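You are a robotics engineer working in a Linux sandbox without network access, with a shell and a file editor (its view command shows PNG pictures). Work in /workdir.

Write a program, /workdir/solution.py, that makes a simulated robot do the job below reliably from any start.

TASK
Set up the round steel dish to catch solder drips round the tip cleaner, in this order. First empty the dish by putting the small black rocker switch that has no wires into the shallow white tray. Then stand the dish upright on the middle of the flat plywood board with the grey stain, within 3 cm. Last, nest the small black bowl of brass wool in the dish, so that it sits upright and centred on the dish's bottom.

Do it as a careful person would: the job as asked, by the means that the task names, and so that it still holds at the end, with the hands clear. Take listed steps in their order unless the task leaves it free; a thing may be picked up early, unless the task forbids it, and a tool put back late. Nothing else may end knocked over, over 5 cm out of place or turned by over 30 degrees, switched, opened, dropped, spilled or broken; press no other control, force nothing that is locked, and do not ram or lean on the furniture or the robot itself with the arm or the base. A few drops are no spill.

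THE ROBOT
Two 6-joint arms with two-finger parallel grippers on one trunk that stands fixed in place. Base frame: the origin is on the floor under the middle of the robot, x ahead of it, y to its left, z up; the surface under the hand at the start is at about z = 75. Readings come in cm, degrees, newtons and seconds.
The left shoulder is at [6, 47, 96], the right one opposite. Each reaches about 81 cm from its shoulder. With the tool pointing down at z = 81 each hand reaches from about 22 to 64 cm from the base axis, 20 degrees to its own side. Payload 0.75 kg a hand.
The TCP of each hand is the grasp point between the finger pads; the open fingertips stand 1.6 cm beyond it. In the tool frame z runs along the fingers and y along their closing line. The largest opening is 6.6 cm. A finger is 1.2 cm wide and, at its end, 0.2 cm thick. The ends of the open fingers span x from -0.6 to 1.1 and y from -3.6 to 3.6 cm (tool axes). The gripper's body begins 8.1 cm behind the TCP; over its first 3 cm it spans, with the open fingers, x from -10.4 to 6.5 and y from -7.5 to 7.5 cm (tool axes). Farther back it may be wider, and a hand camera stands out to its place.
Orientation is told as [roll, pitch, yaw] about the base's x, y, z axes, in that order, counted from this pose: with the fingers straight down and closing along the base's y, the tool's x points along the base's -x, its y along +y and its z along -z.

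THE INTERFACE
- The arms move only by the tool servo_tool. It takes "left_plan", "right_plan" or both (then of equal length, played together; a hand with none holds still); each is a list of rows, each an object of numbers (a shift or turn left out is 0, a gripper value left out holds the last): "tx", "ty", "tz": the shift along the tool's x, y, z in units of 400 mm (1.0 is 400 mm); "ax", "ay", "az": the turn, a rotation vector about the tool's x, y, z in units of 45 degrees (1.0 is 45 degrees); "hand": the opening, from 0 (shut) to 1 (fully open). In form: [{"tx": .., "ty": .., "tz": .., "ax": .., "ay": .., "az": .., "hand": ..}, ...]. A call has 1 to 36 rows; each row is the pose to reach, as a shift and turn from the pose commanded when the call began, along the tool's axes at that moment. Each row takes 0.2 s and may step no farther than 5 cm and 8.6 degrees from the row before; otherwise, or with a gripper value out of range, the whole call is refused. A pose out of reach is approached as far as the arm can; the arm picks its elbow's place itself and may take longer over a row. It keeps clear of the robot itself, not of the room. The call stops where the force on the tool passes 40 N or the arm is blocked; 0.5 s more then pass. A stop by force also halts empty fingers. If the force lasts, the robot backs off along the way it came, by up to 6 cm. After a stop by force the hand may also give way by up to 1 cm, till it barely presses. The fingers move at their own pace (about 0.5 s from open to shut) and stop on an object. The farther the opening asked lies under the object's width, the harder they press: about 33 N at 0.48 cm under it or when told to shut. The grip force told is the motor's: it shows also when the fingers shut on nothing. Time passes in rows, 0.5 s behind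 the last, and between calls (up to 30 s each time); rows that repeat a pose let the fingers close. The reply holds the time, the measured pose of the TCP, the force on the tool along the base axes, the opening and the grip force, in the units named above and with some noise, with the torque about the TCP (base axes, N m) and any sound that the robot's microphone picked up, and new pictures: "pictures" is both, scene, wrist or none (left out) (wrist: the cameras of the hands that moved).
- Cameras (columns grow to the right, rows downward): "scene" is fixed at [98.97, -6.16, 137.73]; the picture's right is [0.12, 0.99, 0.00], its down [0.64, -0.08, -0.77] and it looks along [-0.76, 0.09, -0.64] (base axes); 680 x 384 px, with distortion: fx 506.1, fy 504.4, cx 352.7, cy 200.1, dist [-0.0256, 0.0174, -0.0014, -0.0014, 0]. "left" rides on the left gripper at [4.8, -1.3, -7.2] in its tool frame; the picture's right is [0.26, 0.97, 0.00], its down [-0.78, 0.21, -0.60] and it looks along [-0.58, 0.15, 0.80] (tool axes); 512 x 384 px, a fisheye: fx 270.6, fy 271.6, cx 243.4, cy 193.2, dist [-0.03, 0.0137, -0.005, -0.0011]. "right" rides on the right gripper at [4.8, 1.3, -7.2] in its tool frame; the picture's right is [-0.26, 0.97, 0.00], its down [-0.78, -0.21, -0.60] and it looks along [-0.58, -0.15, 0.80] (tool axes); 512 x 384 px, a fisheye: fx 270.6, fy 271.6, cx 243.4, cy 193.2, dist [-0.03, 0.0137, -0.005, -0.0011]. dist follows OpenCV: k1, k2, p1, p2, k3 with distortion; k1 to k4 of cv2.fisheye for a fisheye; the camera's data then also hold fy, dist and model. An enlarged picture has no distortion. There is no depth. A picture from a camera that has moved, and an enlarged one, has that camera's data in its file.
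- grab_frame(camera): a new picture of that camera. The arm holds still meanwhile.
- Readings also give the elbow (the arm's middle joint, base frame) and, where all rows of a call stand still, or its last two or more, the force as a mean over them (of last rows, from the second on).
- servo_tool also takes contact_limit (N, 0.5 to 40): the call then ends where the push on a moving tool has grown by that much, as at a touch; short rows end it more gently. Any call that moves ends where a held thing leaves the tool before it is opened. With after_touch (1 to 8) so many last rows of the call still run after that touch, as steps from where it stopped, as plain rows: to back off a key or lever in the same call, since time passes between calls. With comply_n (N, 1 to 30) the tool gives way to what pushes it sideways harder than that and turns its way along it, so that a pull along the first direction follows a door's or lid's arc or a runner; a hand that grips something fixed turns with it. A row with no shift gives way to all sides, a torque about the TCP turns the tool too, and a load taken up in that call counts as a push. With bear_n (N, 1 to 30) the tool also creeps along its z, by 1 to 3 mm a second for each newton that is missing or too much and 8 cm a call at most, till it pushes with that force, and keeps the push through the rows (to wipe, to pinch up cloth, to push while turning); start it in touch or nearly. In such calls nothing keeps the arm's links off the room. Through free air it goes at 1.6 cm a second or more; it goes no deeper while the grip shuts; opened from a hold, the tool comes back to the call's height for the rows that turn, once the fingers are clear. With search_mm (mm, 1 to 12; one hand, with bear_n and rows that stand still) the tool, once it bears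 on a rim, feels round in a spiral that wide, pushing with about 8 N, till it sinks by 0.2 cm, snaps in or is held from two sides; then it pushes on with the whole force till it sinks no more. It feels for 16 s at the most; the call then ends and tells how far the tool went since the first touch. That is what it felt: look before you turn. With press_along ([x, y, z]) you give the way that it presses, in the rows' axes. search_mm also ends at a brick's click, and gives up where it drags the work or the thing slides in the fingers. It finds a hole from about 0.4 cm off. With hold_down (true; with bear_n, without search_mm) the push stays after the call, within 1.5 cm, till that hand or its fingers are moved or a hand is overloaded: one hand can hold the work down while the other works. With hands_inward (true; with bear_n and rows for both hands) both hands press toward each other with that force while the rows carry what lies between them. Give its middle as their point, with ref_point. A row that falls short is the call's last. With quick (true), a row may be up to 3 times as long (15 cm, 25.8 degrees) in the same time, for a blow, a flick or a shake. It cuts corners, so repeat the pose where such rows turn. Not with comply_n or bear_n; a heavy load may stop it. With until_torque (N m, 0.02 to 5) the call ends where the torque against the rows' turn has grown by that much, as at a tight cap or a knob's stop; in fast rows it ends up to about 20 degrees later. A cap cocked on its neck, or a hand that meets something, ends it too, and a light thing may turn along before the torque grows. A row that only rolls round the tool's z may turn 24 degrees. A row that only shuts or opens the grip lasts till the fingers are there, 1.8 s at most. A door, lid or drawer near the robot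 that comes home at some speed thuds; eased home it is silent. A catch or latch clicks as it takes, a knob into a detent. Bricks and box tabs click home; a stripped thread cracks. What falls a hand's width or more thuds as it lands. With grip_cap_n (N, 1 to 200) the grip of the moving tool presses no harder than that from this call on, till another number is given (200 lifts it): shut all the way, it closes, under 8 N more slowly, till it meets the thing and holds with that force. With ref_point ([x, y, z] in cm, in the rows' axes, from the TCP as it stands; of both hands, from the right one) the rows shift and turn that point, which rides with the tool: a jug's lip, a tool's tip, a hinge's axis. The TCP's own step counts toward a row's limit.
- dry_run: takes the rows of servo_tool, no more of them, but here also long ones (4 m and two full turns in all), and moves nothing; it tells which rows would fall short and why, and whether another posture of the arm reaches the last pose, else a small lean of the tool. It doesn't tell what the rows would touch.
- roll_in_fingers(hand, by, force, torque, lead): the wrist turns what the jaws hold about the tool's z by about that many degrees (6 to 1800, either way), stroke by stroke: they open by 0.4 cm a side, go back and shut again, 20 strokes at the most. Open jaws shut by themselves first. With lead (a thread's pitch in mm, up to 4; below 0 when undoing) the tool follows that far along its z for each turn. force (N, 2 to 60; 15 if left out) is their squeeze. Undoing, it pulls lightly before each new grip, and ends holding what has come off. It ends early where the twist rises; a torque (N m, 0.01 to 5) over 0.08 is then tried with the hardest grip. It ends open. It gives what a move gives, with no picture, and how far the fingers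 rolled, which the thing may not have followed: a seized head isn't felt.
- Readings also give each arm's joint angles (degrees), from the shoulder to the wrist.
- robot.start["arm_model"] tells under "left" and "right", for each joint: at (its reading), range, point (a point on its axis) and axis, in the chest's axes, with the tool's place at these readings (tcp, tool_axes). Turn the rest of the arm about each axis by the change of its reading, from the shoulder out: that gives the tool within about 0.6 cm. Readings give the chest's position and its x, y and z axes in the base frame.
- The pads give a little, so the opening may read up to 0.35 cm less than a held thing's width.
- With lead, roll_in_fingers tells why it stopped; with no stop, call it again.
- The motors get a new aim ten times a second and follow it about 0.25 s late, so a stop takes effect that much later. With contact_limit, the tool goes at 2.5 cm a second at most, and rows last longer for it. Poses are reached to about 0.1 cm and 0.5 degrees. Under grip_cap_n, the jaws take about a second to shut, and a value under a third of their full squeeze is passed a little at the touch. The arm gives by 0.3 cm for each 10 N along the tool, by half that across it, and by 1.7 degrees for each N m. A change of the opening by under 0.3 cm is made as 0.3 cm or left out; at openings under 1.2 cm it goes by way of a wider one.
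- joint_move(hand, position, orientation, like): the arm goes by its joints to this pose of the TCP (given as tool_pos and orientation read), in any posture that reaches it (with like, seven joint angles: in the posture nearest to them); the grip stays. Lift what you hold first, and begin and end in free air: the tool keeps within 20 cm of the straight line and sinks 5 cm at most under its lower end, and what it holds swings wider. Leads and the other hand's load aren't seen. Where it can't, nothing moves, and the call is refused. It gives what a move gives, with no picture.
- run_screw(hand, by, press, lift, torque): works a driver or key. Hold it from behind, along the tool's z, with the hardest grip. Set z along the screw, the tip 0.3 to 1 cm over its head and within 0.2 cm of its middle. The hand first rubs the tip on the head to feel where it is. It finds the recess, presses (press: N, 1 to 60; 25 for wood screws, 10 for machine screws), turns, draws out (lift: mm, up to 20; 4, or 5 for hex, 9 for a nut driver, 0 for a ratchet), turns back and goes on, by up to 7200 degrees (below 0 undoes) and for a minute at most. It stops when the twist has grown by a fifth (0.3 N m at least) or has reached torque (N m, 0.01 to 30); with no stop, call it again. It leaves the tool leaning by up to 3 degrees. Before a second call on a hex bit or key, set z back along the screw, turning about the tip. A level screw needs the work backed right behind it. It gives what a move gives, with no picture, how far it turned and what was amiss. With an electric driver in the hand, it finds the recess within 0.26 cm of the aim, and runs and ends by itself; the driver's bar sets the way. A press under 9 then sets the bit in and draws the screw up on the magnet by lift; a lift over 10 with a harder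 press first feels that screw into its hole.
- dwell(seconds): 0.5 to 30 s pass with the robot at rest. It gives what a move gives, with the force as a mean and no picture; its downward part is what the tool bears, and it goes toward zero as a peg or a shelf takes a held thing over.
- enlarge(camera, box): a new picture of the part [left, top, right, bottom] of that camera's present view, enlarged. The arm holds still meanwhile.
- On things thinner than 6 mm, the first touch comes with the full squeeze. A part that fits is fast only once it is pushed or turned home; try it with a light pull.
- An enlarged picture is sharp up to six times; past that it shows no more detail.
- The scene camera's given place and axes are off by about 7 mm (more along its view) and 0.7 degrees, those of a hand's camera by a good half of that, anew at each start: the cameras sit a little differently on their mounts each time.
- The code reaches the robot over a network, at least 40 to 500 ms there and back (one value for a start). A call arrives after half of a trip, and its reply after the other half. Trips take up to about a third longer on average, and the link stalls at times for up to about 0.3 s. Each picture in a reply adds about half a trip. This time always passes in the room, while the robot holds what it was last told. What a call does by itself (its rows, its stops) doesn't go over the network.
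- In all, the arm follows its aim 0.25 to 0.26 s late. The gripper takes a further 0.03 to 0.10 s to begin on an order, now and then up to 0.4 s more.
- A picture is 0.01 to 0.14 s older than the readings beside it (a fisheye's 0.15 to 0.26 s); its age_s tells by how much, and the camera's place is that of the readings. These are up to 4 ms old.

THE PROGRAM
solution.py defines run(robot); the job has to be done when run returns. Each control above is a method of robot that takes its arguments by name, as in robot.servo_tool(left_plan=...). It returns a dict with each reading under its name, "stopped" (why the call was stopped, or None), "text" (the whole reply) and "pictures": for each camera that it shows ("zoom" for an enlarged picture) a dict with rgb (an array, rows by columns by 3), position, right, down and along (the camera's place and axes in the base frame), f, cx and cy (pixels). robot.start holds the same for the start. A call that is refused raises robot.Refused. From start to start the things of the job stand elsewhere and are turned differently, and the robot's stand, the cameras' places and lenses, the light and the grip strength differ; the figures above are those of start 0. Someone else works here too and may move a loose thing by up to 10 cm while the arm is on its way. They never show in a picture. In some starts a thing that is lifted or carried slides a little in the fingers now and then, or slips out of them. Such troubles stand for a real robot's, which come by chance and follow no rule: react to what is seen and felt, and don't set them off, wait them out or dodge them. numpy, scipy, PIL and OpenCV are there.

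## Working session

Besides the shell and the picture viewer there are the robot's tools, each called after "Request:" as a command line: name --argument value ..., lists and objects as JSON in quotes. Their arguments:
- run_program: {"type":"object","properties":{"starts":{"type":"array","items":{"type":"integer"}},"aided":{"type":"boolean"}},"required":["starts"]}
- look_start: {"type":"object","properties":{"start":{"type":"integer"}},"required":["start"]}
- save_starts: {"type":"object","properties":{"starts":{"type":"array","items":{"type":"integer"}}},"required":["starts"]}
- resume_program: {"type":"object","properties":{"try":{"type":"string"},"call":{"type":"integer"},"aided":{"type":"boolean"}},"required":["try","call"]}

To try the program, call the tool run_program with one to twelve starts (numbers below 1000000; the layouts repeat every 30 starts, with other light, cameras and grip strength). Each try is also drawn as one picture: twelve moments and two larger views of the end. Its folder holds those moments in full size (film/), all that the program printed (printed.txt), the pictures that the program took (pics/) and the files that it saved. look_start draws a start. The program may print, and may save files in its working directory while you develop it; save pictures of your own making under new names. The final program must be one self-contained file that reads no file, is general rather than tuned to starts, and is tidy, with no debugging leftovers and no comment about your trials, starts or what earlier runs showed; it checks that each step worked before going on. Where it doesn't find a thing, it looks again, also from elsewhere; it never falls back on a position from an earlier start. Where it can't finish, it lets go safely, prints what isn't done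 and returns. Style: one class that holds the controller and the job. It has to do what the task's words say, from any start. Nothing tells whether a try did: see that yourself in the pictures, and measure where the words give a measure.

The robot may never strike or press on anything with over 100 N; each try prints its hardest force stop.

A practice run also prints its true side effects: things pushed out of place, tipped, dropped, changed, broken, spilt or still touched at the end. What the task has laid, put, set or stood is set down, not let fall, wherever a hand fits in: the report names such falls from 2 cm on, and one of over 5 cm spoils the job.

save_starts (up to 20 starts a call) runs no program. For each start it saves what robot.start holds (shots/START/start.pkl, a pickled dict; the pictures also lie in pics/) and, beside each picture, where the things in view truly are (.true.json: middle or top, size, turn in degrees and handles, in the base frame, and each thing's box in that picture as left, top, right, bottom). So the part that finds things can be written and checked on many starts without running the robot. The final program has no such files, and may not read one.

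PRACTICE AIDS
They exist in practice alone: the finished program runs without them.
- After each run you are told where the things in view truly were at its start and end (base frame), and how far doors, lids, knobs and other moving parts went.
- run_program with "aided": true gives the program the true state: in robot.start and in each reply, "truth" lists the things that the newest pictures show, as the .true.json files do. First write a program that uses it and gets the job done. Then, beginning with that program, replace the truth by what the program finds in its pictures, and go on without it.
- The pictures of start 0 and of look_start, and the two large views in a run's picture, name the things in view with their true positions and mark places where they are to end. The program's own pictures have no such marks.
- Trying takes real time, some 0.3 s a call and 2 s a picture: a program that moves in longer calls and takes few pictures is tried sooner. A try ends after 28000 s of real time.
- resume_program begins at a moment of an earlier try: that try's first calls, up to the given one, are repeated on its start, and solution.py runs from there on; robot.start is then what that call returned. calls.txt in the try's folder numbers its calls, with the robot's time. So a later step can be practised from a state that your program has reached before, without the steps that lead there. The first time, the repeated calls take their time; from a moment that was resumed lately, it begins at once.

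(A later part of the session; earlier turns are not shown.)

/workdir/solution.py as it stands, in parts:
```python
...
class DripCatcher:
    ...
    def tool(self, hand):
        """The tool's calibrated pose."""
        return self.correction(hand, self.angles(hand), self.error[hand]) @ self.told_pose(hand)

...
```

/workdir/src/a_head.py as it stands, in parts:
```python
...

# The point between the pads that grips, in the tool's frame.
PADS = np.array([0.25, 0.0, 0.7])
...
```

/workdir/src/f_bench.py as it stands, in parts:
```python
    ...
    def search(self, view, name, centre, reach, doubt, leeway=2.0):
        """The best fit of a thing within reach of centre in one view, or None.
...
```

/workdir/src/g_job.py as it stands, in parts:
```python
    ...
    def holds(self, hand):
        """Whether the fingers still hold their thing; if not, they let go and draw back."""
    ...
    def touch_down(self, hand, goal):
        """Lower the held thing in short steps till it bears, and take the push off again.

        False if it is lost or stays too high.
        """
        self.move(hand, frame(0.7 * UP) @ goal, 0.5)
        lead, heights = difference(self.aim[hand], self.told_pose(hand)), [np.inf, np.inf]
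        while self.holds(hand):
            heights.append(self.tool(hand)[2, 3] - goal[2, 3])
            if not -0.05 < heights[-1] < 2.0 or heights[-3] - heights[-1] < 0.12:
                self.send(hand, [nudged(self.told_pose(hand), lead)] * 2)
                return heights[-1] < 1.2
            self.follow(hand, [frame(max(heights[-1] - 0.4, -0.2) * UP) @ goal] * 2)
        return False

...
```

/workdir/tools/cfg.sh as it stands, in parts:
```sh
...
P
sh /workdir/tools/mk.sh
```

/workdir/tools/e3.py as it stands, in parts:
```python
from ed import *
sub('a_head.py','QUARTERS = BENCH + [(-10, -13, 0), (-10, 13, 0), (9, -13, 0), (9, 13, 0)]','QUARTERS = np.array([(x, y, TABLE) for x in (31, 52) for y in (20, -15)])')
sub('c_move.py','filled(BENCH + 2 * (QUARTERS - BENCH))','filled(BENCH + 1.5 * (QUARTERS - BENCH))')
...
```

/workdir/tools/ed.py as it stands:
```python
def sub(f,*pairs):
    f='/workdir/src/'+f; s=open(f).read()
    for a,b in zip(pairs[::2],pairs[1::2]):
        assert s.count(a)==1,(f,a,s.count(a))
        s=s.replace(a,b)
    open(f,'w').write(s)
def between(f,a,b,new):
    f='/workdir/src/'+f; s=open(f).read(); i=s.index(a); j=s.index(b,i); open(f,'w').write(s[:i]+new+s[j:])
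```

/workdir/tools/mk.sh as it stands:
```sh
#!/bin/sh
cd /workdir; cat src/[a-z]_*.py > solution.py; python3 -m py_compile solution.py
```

```bash
cd /workdir; cat > tools/touch.py <<'E'
import sys,glob,re,numpy as np
R={}
for pre in sys.argv[1:]:
  for f in sorted(glob.glob(f'runs/{pre}_*/dev.txt')):
    L=open(f).read().split('\n'); name=None; dz=np.nan
    for i,l in enumerate(L):
        m=re.search(r'PLAN (\w+)',l)
        if m: name=m.group(1)
        if ' hold ' in l:
            m=re.search(r'off \[([^\]]*)\]',l)
            if m: dz=float(m.group(1).split()[2])
        if ' touch True' in l:
            seq=[(float(a),float(b)) for a,b in re.findall(r'(-?\d+\.\d+)\((-?\d+)\)',l)]
            R.setdefault(name,[]).append((f.split('/')[1],dz,seq))
for n,v in R.items():
    print(n)
    for run,dz,seq in v:
        k=next((i for i,(h,F) in enumerate(seq) if F-seq[0][1]>=3),None)
        if k is not None: print('  ',run[:3],run[9:],'dz %.2f'%dz,' '.join(('*' if i==k else '')+'%.2f(%d)'%s for i,s in enumerate(seq)))
    print('   no rise in',sum(all(F-s[0][1]<3 for h,F in s) for _,_,s in v),'of',len(v))
E
python3 tools/touch.py 036 037 038 040 041
```

```text
switch
   036 62 dz -0.04 0.49(4) 0.06(6) *-0.01(10) -0.01(11)
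   036 66 dz 0.20 0.34(4) *0.23(7) 0.24(9)
   036 67 dz 0.09 0.72(5) 0.42(5) 0.09(7) *0.05(11) 0.04(14)
   036 69 dz 0.14 0.64(6) 0.19(5) *0.07(9) 0.07(13) -0.03(15)
   036 70 dz -0.02 0.54(6) 0.20(6) *-0.06(14)
   036 71 dz 0.07 0.53(5) 0.27(4) 0.03(5) -0.02(7) *-0.07(8)
   036 72 dz 0.03 0.69(5) 0.36(6) 0.05(6) *0.03(11) 0.00(13)
   036 73 dz 0.27 0.48(5) *0.27(9) 0.24(12) 0.24(12)
   036 75 dz -0.08 0.61(6) 0.12(5) *-0.08(9)
   037 77 dz 0.06 0.58(5) 0.13(6) *0.04(12) -0.11(10)
   037 78 dz 0.13 0.73(7) 0.32(7) *0.14(10) 0.11(14) -0.22(13)
   037 79 dz 0.02 0.74(6) 0.42(5) 0.03(4) 0.03(8) *0.03(9)
   037 90 dz -0.03 0.80(6) 0.34(6) -0.05(8) *-0.05(9) -0.05(11)
   037 91 dz 0.02 0.58(6) 0.17(7) *0.03(10) 0.00(10) -0.26(12)
   037 93 dz 0.13 0.84(5) 0.50(5) 0.37(5) 0.07(6) 0.06(7) *0.06(8)
   037 95 dz 0.13 0.96(5) 0.45(4) 0.12(5) *0.12(9) 0.11(10)
   037 96 dz 0.22 0.58(5) 0.22(5) *0.22(8) 0.13(6)
   038 100 dz 0.03 0.58(6) 0.29(7) *-0.01(11) -0.06(13)
   038 101 dz 0.01 0.64(5) 0.06(5) *-0.00(9) -0.03(10)
   038 102 dz -0.00 0.59(5) 0.03(6) *0.01(9) 0.01(11)
   038 103 dz 0.20 0.46(4) *0.23(8) 0.17(12) 0.07(12) -0.06(12)
   038 104 dz -0.06 0.46(5) -0.02(4) *-0.07(9)
   038 107 dz 0.02 0.69(6) 0.43(6) 0.01(8) *0.02(9) 0.02(13)
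   038 108 dz 0.18 0.74(7) 0.47(6) 0.10(6) *0.09(16) -0.04(15) -0.07(12)
   038 109 dz 0.02 0.74(6) 0.22(5) 0.01(5) *-0.02(9) -0.03(6)
   038 99 dz 0.09 0.28(5) *0.06(9) 0.03(9) 0.01(10)
   040 28 dz 0.27 0.52(5) 0.24(6) *0.20(10) 0.06(12) -0.02(13) -0.10(13)
   041 103 dz 0.13 0.41(6) 0.10(6) *0.09(10) 0.09(12)
   041 105 dz -0.01 0.64(5) 0.19(6) *-0.04(8) -0.04(8) -0.03(6)
   041 25 dz 0.02 0.39(5) 0.01(6) 0.01(7) *0.01(10)
   041 28 dz 0.17 0.36(5) 0.15(6) *0.12(10) 0.11(12)
   041 55 dz 0.07 0.51(3) 0.16(4) *0.02(8) 0.02(11) -0.09(12)
   041 58 dz 0.35 0.52(6) 0.35(6) *0.26(12) 0.13(9) 0.10(11) -0.10(14)
   041 69 dz 0.13 0.63(6) 0.28(6) 0.08(8) *0.07(10) 0.05(13)
   041 73 dz 0.03 0.48(4) 0.12(5) *0.01(7) -0.01(11) 0.00(13)
   041 79 dz 0.07 0.84(4) 0.46(5) 0.01(5) 0.01(6) *0.01(8)
   no rise in 18 of 54
dish
   036 65 dz 0.26 0.84(4) 0.61(4) 0.26(6) *0.26(8) 0.24(11)
   036 67 dz 0.20 0.98(5) 0.46(4) *0.17(10) 0.16(9) 0.16(7)
   036 68 dz 0.06 0.08(2) 0.11(4) *0.01(5)
   036 70 dz 0.19 1.06(-6) *0.44(4) 0.12(4) 0.12(8) 0.12(8)
   036 73 dz 0.14 0.65(-8) *0.31(4) 0.14(5) 0.11(9) 0.10(6)
   036 74 dz 0.02 1.06(-6) *0.55(3) 0.05(3) 0.02(6) -0.00(7)
   036 75 dz 0.37 0.57(4) 0.32(6) *0.24(10) 0.24(12)
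   037 76 dz 0.10 0.86(4) 0.54(4) 0.12(5) 0.02(5) *0.01(9)
   037 77 dz 0.11 1.06(-5) 0.66(-5) *0.07(2) 0.06(4) 0.04(7)
   037 78 dz 0.07 0.76(-7) 0.55(-6) *0.32(6) 0.13(6) 0.12(8) 0.07(7)
   037 90 dz 0.17 0.85(5) 0.49(5) 0.16(6) 0.16(6) *0.14(9)
   037 91 dz 0.08 0.77(3) 0.57(5) 0.09(4) *0.04(6) 0.05(8)
   037 92 dz 0.09 1.02(3) 0.75(4) 0.31(5) *0.10(8) 0.09(7) 0.09(8)
   037 93 dz 0.02 0.87(6) 0.47(7) 0.05(4) *-0.05(9) -0.08(12)
   037 95 dz 0.20 0.67(5) 0.39(5) 0.09(6) 0.08(5) *0.08(10)
   037 96 dz -1.12 0.61(-6) *0.24(7) -0.14(6)
   037 97 dz 0.12 0.67(2) 0.38(2) 0.05(4) *0.03(6) 0.03(6)
   038 100 dz 0.07 1.09(-6) *0.76(3) 0.22(2) 0.08(4) 0.08(7) 0.08(6)
   038 102 dz 0.13 0.91(4) 0.49(3) 0.12(5) *0.06(7) 0.06(8)
   038 103 dz 0.18 0.91(5) 0.47(4) 0.23(5) *0.24(8) 0.21(11)
   038 104 dz 0.06 0.75(3) 0.58(2) 0.07(1) 0.02(5) *-0.00(9)
   038 105 dz 0.39 1.25(5) 0.73(4) 0.38(5) *0.37(8) 0.35(11)
   038 107 dz 0.02 1.11(4) 0.69(5) 0.31(3) 0.05(5) 0.05(6) *0.00(10)
   038 108 dz 0.19 1.16(6) 0.74(6) 0.26(4) 0.13(7) 0.12(8) *0.12(10)
   038 109 dz -0.10 0.76(3) 0.49(4) 0.02(4) *-0.16(6)
   038 98 dz 0.15 1.00(4) 0.44(3) 0.19(4) *0.14(7) 0.13(7)
   040 28 dz 0.37 1.06(6) 0.55(3) 0.31(5) 0.27(8) *0.27(12)
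   041 103 dz 0.33 0.81(5) 0.44(6) *0.26(8) 0.26(11) 0.24(14)
   041 105 dz 0.35 0.98(4) 0.56(-7) *0.34(9) 0.35(7) 0.34(9)
   041 25 dz 0.09 0.87(6) 0.44(5) 0.10(8) *0.07(14) 0.06(14)
   041 28 dz 0.44 0.63(2) *0.42(5) 0.41(7) 0.41(8)
   041 58 dz 0.52 0.59(3) *0.51(6) 0.47(8) 0.48(9)
   041 67 dz 0.12 0.95(4) 0.59(5) 0.10(5) *0.09(7) 0.09(10)
   041 69 dz -0.03 1.00(5) 0.53(-6) 0.29(5) -0.04(5) -0.05(7) *-0.10(8)
   041 73 dz 0.17 1.02(-5) 0.46(-6) *0.13(6) 0.10(6) 0.09(10)
   041 75 dz 0.37 0.67(1) 0.41(3) *0.37(6) 0.36(9)
   041 85 dz 0.03 0.70(4) 0.37(6) 0.06(5) *0.02(8) 0.01(9)
   no rise in 13 of 50
bowl
   036 62 dz 0.17 0.80(4) 0.35(4) 0.27(5) *0.10(8) 0.05(8) -0.14(8)
   036 65 dz 0.21 0.82(6) 0.43(5) 0.27(8) *0.04(10) -0.09(12)
   036 66 dz 0.21 0.75(5) 0.45(5) *0.24(9) 0.23(10) 0.12(13)
   036 67 dz 0.20 0.98(4) 0.46(5) 0.25(6) 0.17(6) *0.06(10) 0.03(10) -0.21(11)
   036 68 dz 0.20 1.03(4) 0.79(6) 0.26(3) *0.21(8) 0.18(9)
   036 69 dz 0.11 0.82(3) 0.49(5) *0.18(7) 0.18(9) 0.09(13)
   036 70 dz 0.17 0.81(4) 0.30(2) 0.25(5) *0.24(9)
   036 71 dz 0.27 1.02(5) 0.60(3) 0.19(4) *0.11(8) 0.08(9)
   036 72 dz 0.14 0.89(4) 0.44(4) 0.21(6) *0.18(10) 0.13(9)
   036 73 dz 0.11 0.73(5) 0.26(7) *0.23(8) 0.07(10) 0.00(11) -0.05(13) -0.16(12)
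   036 74 dz 0.24 0.90(4) 0.51(5) 0.22(5) *0.17(9) 0.09(12) 0.08(9)
   036 75 dz 0.13 1.00(4) 0.65(5) 0.32(4) *0.17(9) 0.16(10) 0.03(10) 0.04(11)
   037 76 dz 0.26 1.22(4) 0.53(4) 0.27(4) 0.23(5) *0.23(9)
   037 77 dz 0.03 0.91(5) 0.54(4) 0.27(7) *0.21(8) 0.11(10) -0.08(12)
   037 78 dz 0.19 0.75(6) 0.41(6) 0.16(6) *0.10(9) 0.05(9)
   037 79 dz 0.23 0.93(5) 0.33(2) 0.18(7) *0.06(12) 0.02(15) -0.12(13)
   037 90 dz 0.08 1.01(5) 0.48(2) 0.29(6) *0.24(9) 0.06(10) -0.22(10)
   037 91 dz 0.13 1.11(4) 0.73(4) 0.37(3) 0.21(6) 0.21(6) *0.19(8)
   037 92 dz 0.17 0.87(5) 0.48(4) 0.24(7) *0.17(8) 0.06(9) -0.06(10)
   037 93 dz 0.23 1.10(5) 0.50(3) 0.20(6) *0.14(12) 0.13(12)
   037 94 dz 0.14 0.74(4) 0.40(5) 0.22(6) *0.17(8) 0.12(9)
   037 95 dz 0.15 0.90(5) 0.39(4) *0.16(8) 0.15(9) 0.00(10) -0.21(10)
   037 96 dz 0.31 0.87(5) 0.40(5) *0.26(8) 0.20(12) 0.06(13) -0.03(14) -0.14(11)
   037 97 dz 0.18 0.71(5) 0.38(6) 0.21(7) *0.05(10) -0.00(12) -0.24(11)
   038 100 dz 0.23 1.07(5) 0.54(2) 0.29(5) *0.26(9) 0.13(7) 0.11(9) 0.07(12)
   038 101 dz 0.23 0.74(5) 0.43(4) *0.25(8) 0.15(12) -0.10(14)
   038 102 dz 0.65 0.71(4) *0.71(9) 0.71(11)
   038 102 dz 0.17 0.86(5) 0.48(4) 0.20(5) *0.15(9) 0.07(9) 0.01(10) -0.21(14)
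   038 103 dz 0.16 0.85(5) 0.51(4) *0.23(8) 0.18(9) 0.12(11)
   038 104 dz 0.30 0.81(4) 0.49(4) 0.22(6) *0.16(9) 0.11(11)
   038 105 dz 0.12 1.19(5) 0.61(2) 0.34(4) 0.23(6) *0.17(9) 0.16(11)
   038 106 dz 0.13 0.93(5) 0.50(3) 0.13(6) 0.13(7) *0.08(8)
   038 107 dz 0.17 0.90(6) 0.38(2) *0.30(9) 0.31(10)
   038 108 dz 0.19 0.89(6) 0.44(4) 0.20(8) *0.07(11) 0.07(12) 0.05(12)
   038 109 dz 0.19 0.93(5) 0.56(6) 0.17(5) *0.14(8) 0.13(12)
   038 98 dz 0.20 1.14(6) 0.68(4) 0.24(5) 0.23(8) *0.20(11)
   038 99 dz 0.12 0.97(5) 0.47(4) *0.21(8) 0.09(10) 0.05(13) 0.01(14)
   040 25 dz 0.23 1.16(4) 0.72(6) 0.31(4) *0.13(7) 0.07(12) 0.05(13)
   040 28 dz 0.28 0.66(4) 0.38(5) 0.21(5) *0.10(7) 0.08(8) -0.10(9)
   041 103 dz 0.38 1.13(5) 0.30(2) 0.20(5) *0.06(8) -0.00(7) -0.06(7)
   041 105 dz 0.15 1.03(5) 0.51(5) 0.24(5) *0.25(9) 0.16(9)
   041 25 dz 0.22 1.04(6) 0.57(3) 0.29(6) 0.06(6) *0.05(9) -0.02(12)
   041 28 dz 0.23 0.87(5) 0.34(4) *0.25(8) 0.17(9) 0.11(8) 0.01(11) -0.00(12)
   041 55 dz 0.21 0.95(5) 0.61(6) 0.19(6) *0.17(10) 0.09(12)
   041 58 dz 0.17 0.75(4) 0.48(4) *0.17(7) 0.05(8) 0.01(9) 0.02(12)
   041 67 dz 0.08 0.88(4) 0.58(4) 0.22(6) *0.09(10) 0.02(9) -0.07(13)
   041 69 dz 0.13 0.69(5) 0.34(5) 0.18(6) *0.19(8) 0.15(8)
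   041 73 dz 0.14 0.63(4) 0.20(5) *0.16(7) 0.16(7)
   041 75 dz 0.03 1.15(4) 0.68(5) 0.25(5) *0.20(8) 0.19(11)
   041 79 dz 0.21 0.90(5) 0.37(4) *0.24(8) 0.17(10) 0.01(13) -0.09(12)
   041 85 dz 0.17 1.18(5) 0.75(5) 0.22(5) *0.18(10) 0.02(10) 0.00(13) 0.00(12)
   no rise in 2 of 53
```

```bash
cd /workdir; python3 - <<'E'
import sys; sys.path.insert(0,'/workdir/tools')
from ed import *
sub('g_job.py','''        while self.holds(hand):
            heights.append(self.tool(hand)[2, 3] - goal[2, 3])
            if not -0.05 < heights[-1] < 2.0 or heights[-3] - heights[-1] < 0.12:
''','''        unloaded = max(self.reading[hand + "_ft_force"][2], DRAG)
        while self.holds(hand):
            heights.append(self.tool(hand)[2, 3] - goal[2, 3])
            bears = self.reading[hand + "_ft_force"][2] > unloaded + 3 or heights[-3] - heights[-1] < 0.12
            if bears or not -0.05 < heights[-1] < 2.0:
''')
sub('a_head.py','''# The point between the pads''','''# The upward force (N) that this friction alone shows while a hand sinks.
DRAG = 4.0

# The point between the pads''')
E
sh tools/mk.sh; grep -n "def touch_down" -A19 solution.py | head -21; awk '{ if (length($0)>m) m=length($0) } END {print m}' src/[a-y]_*.py
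```

```text
1122:    def touch_down(self, hand, goal):
1123-        """Lower the held thing in short steps till it bears, and take the push off again.
1124-
1125-        False if it is lost or stays too high.
1126-        """
1127-        self.move(hand, frame(0.7 * UP) @ goal, 0.5)
1128-        lead, heights = difference(self.aim[hand], self.told_pose(hand)), [np.inf, np.inf]
1129-        unloaded = max(self.reading[hand + "_ft_force"][2], DRAG)
1130-        while self.holds(hand):
1131-            heights.append(self.tool(hand)[2, 3] - goal[2, 3])
1132-            bears = self.reading[hand + "_ft_force"][2] > unloaded + 3 or heights[-3] - heights[-1] < 0.12
1133-            if bears or not -0.05 < heights[-1] < 2.0:
1134-                self.send(hand, [nudged(self.told_pose(hand), lead)] * 2)
1135-                return heights[-1] < 1.2
1136-            self.follow(hand, [frame(max(heights[-1] - 0.4, -0.2) * UP) @ goal] * 2)
1137-        return False
1138-
1139-    def release(self, hand):
1140-        """Let go, and open the fingers wide only when they are clear."""
1141-        name, _ = self.held.pop(hand)
--
108
```

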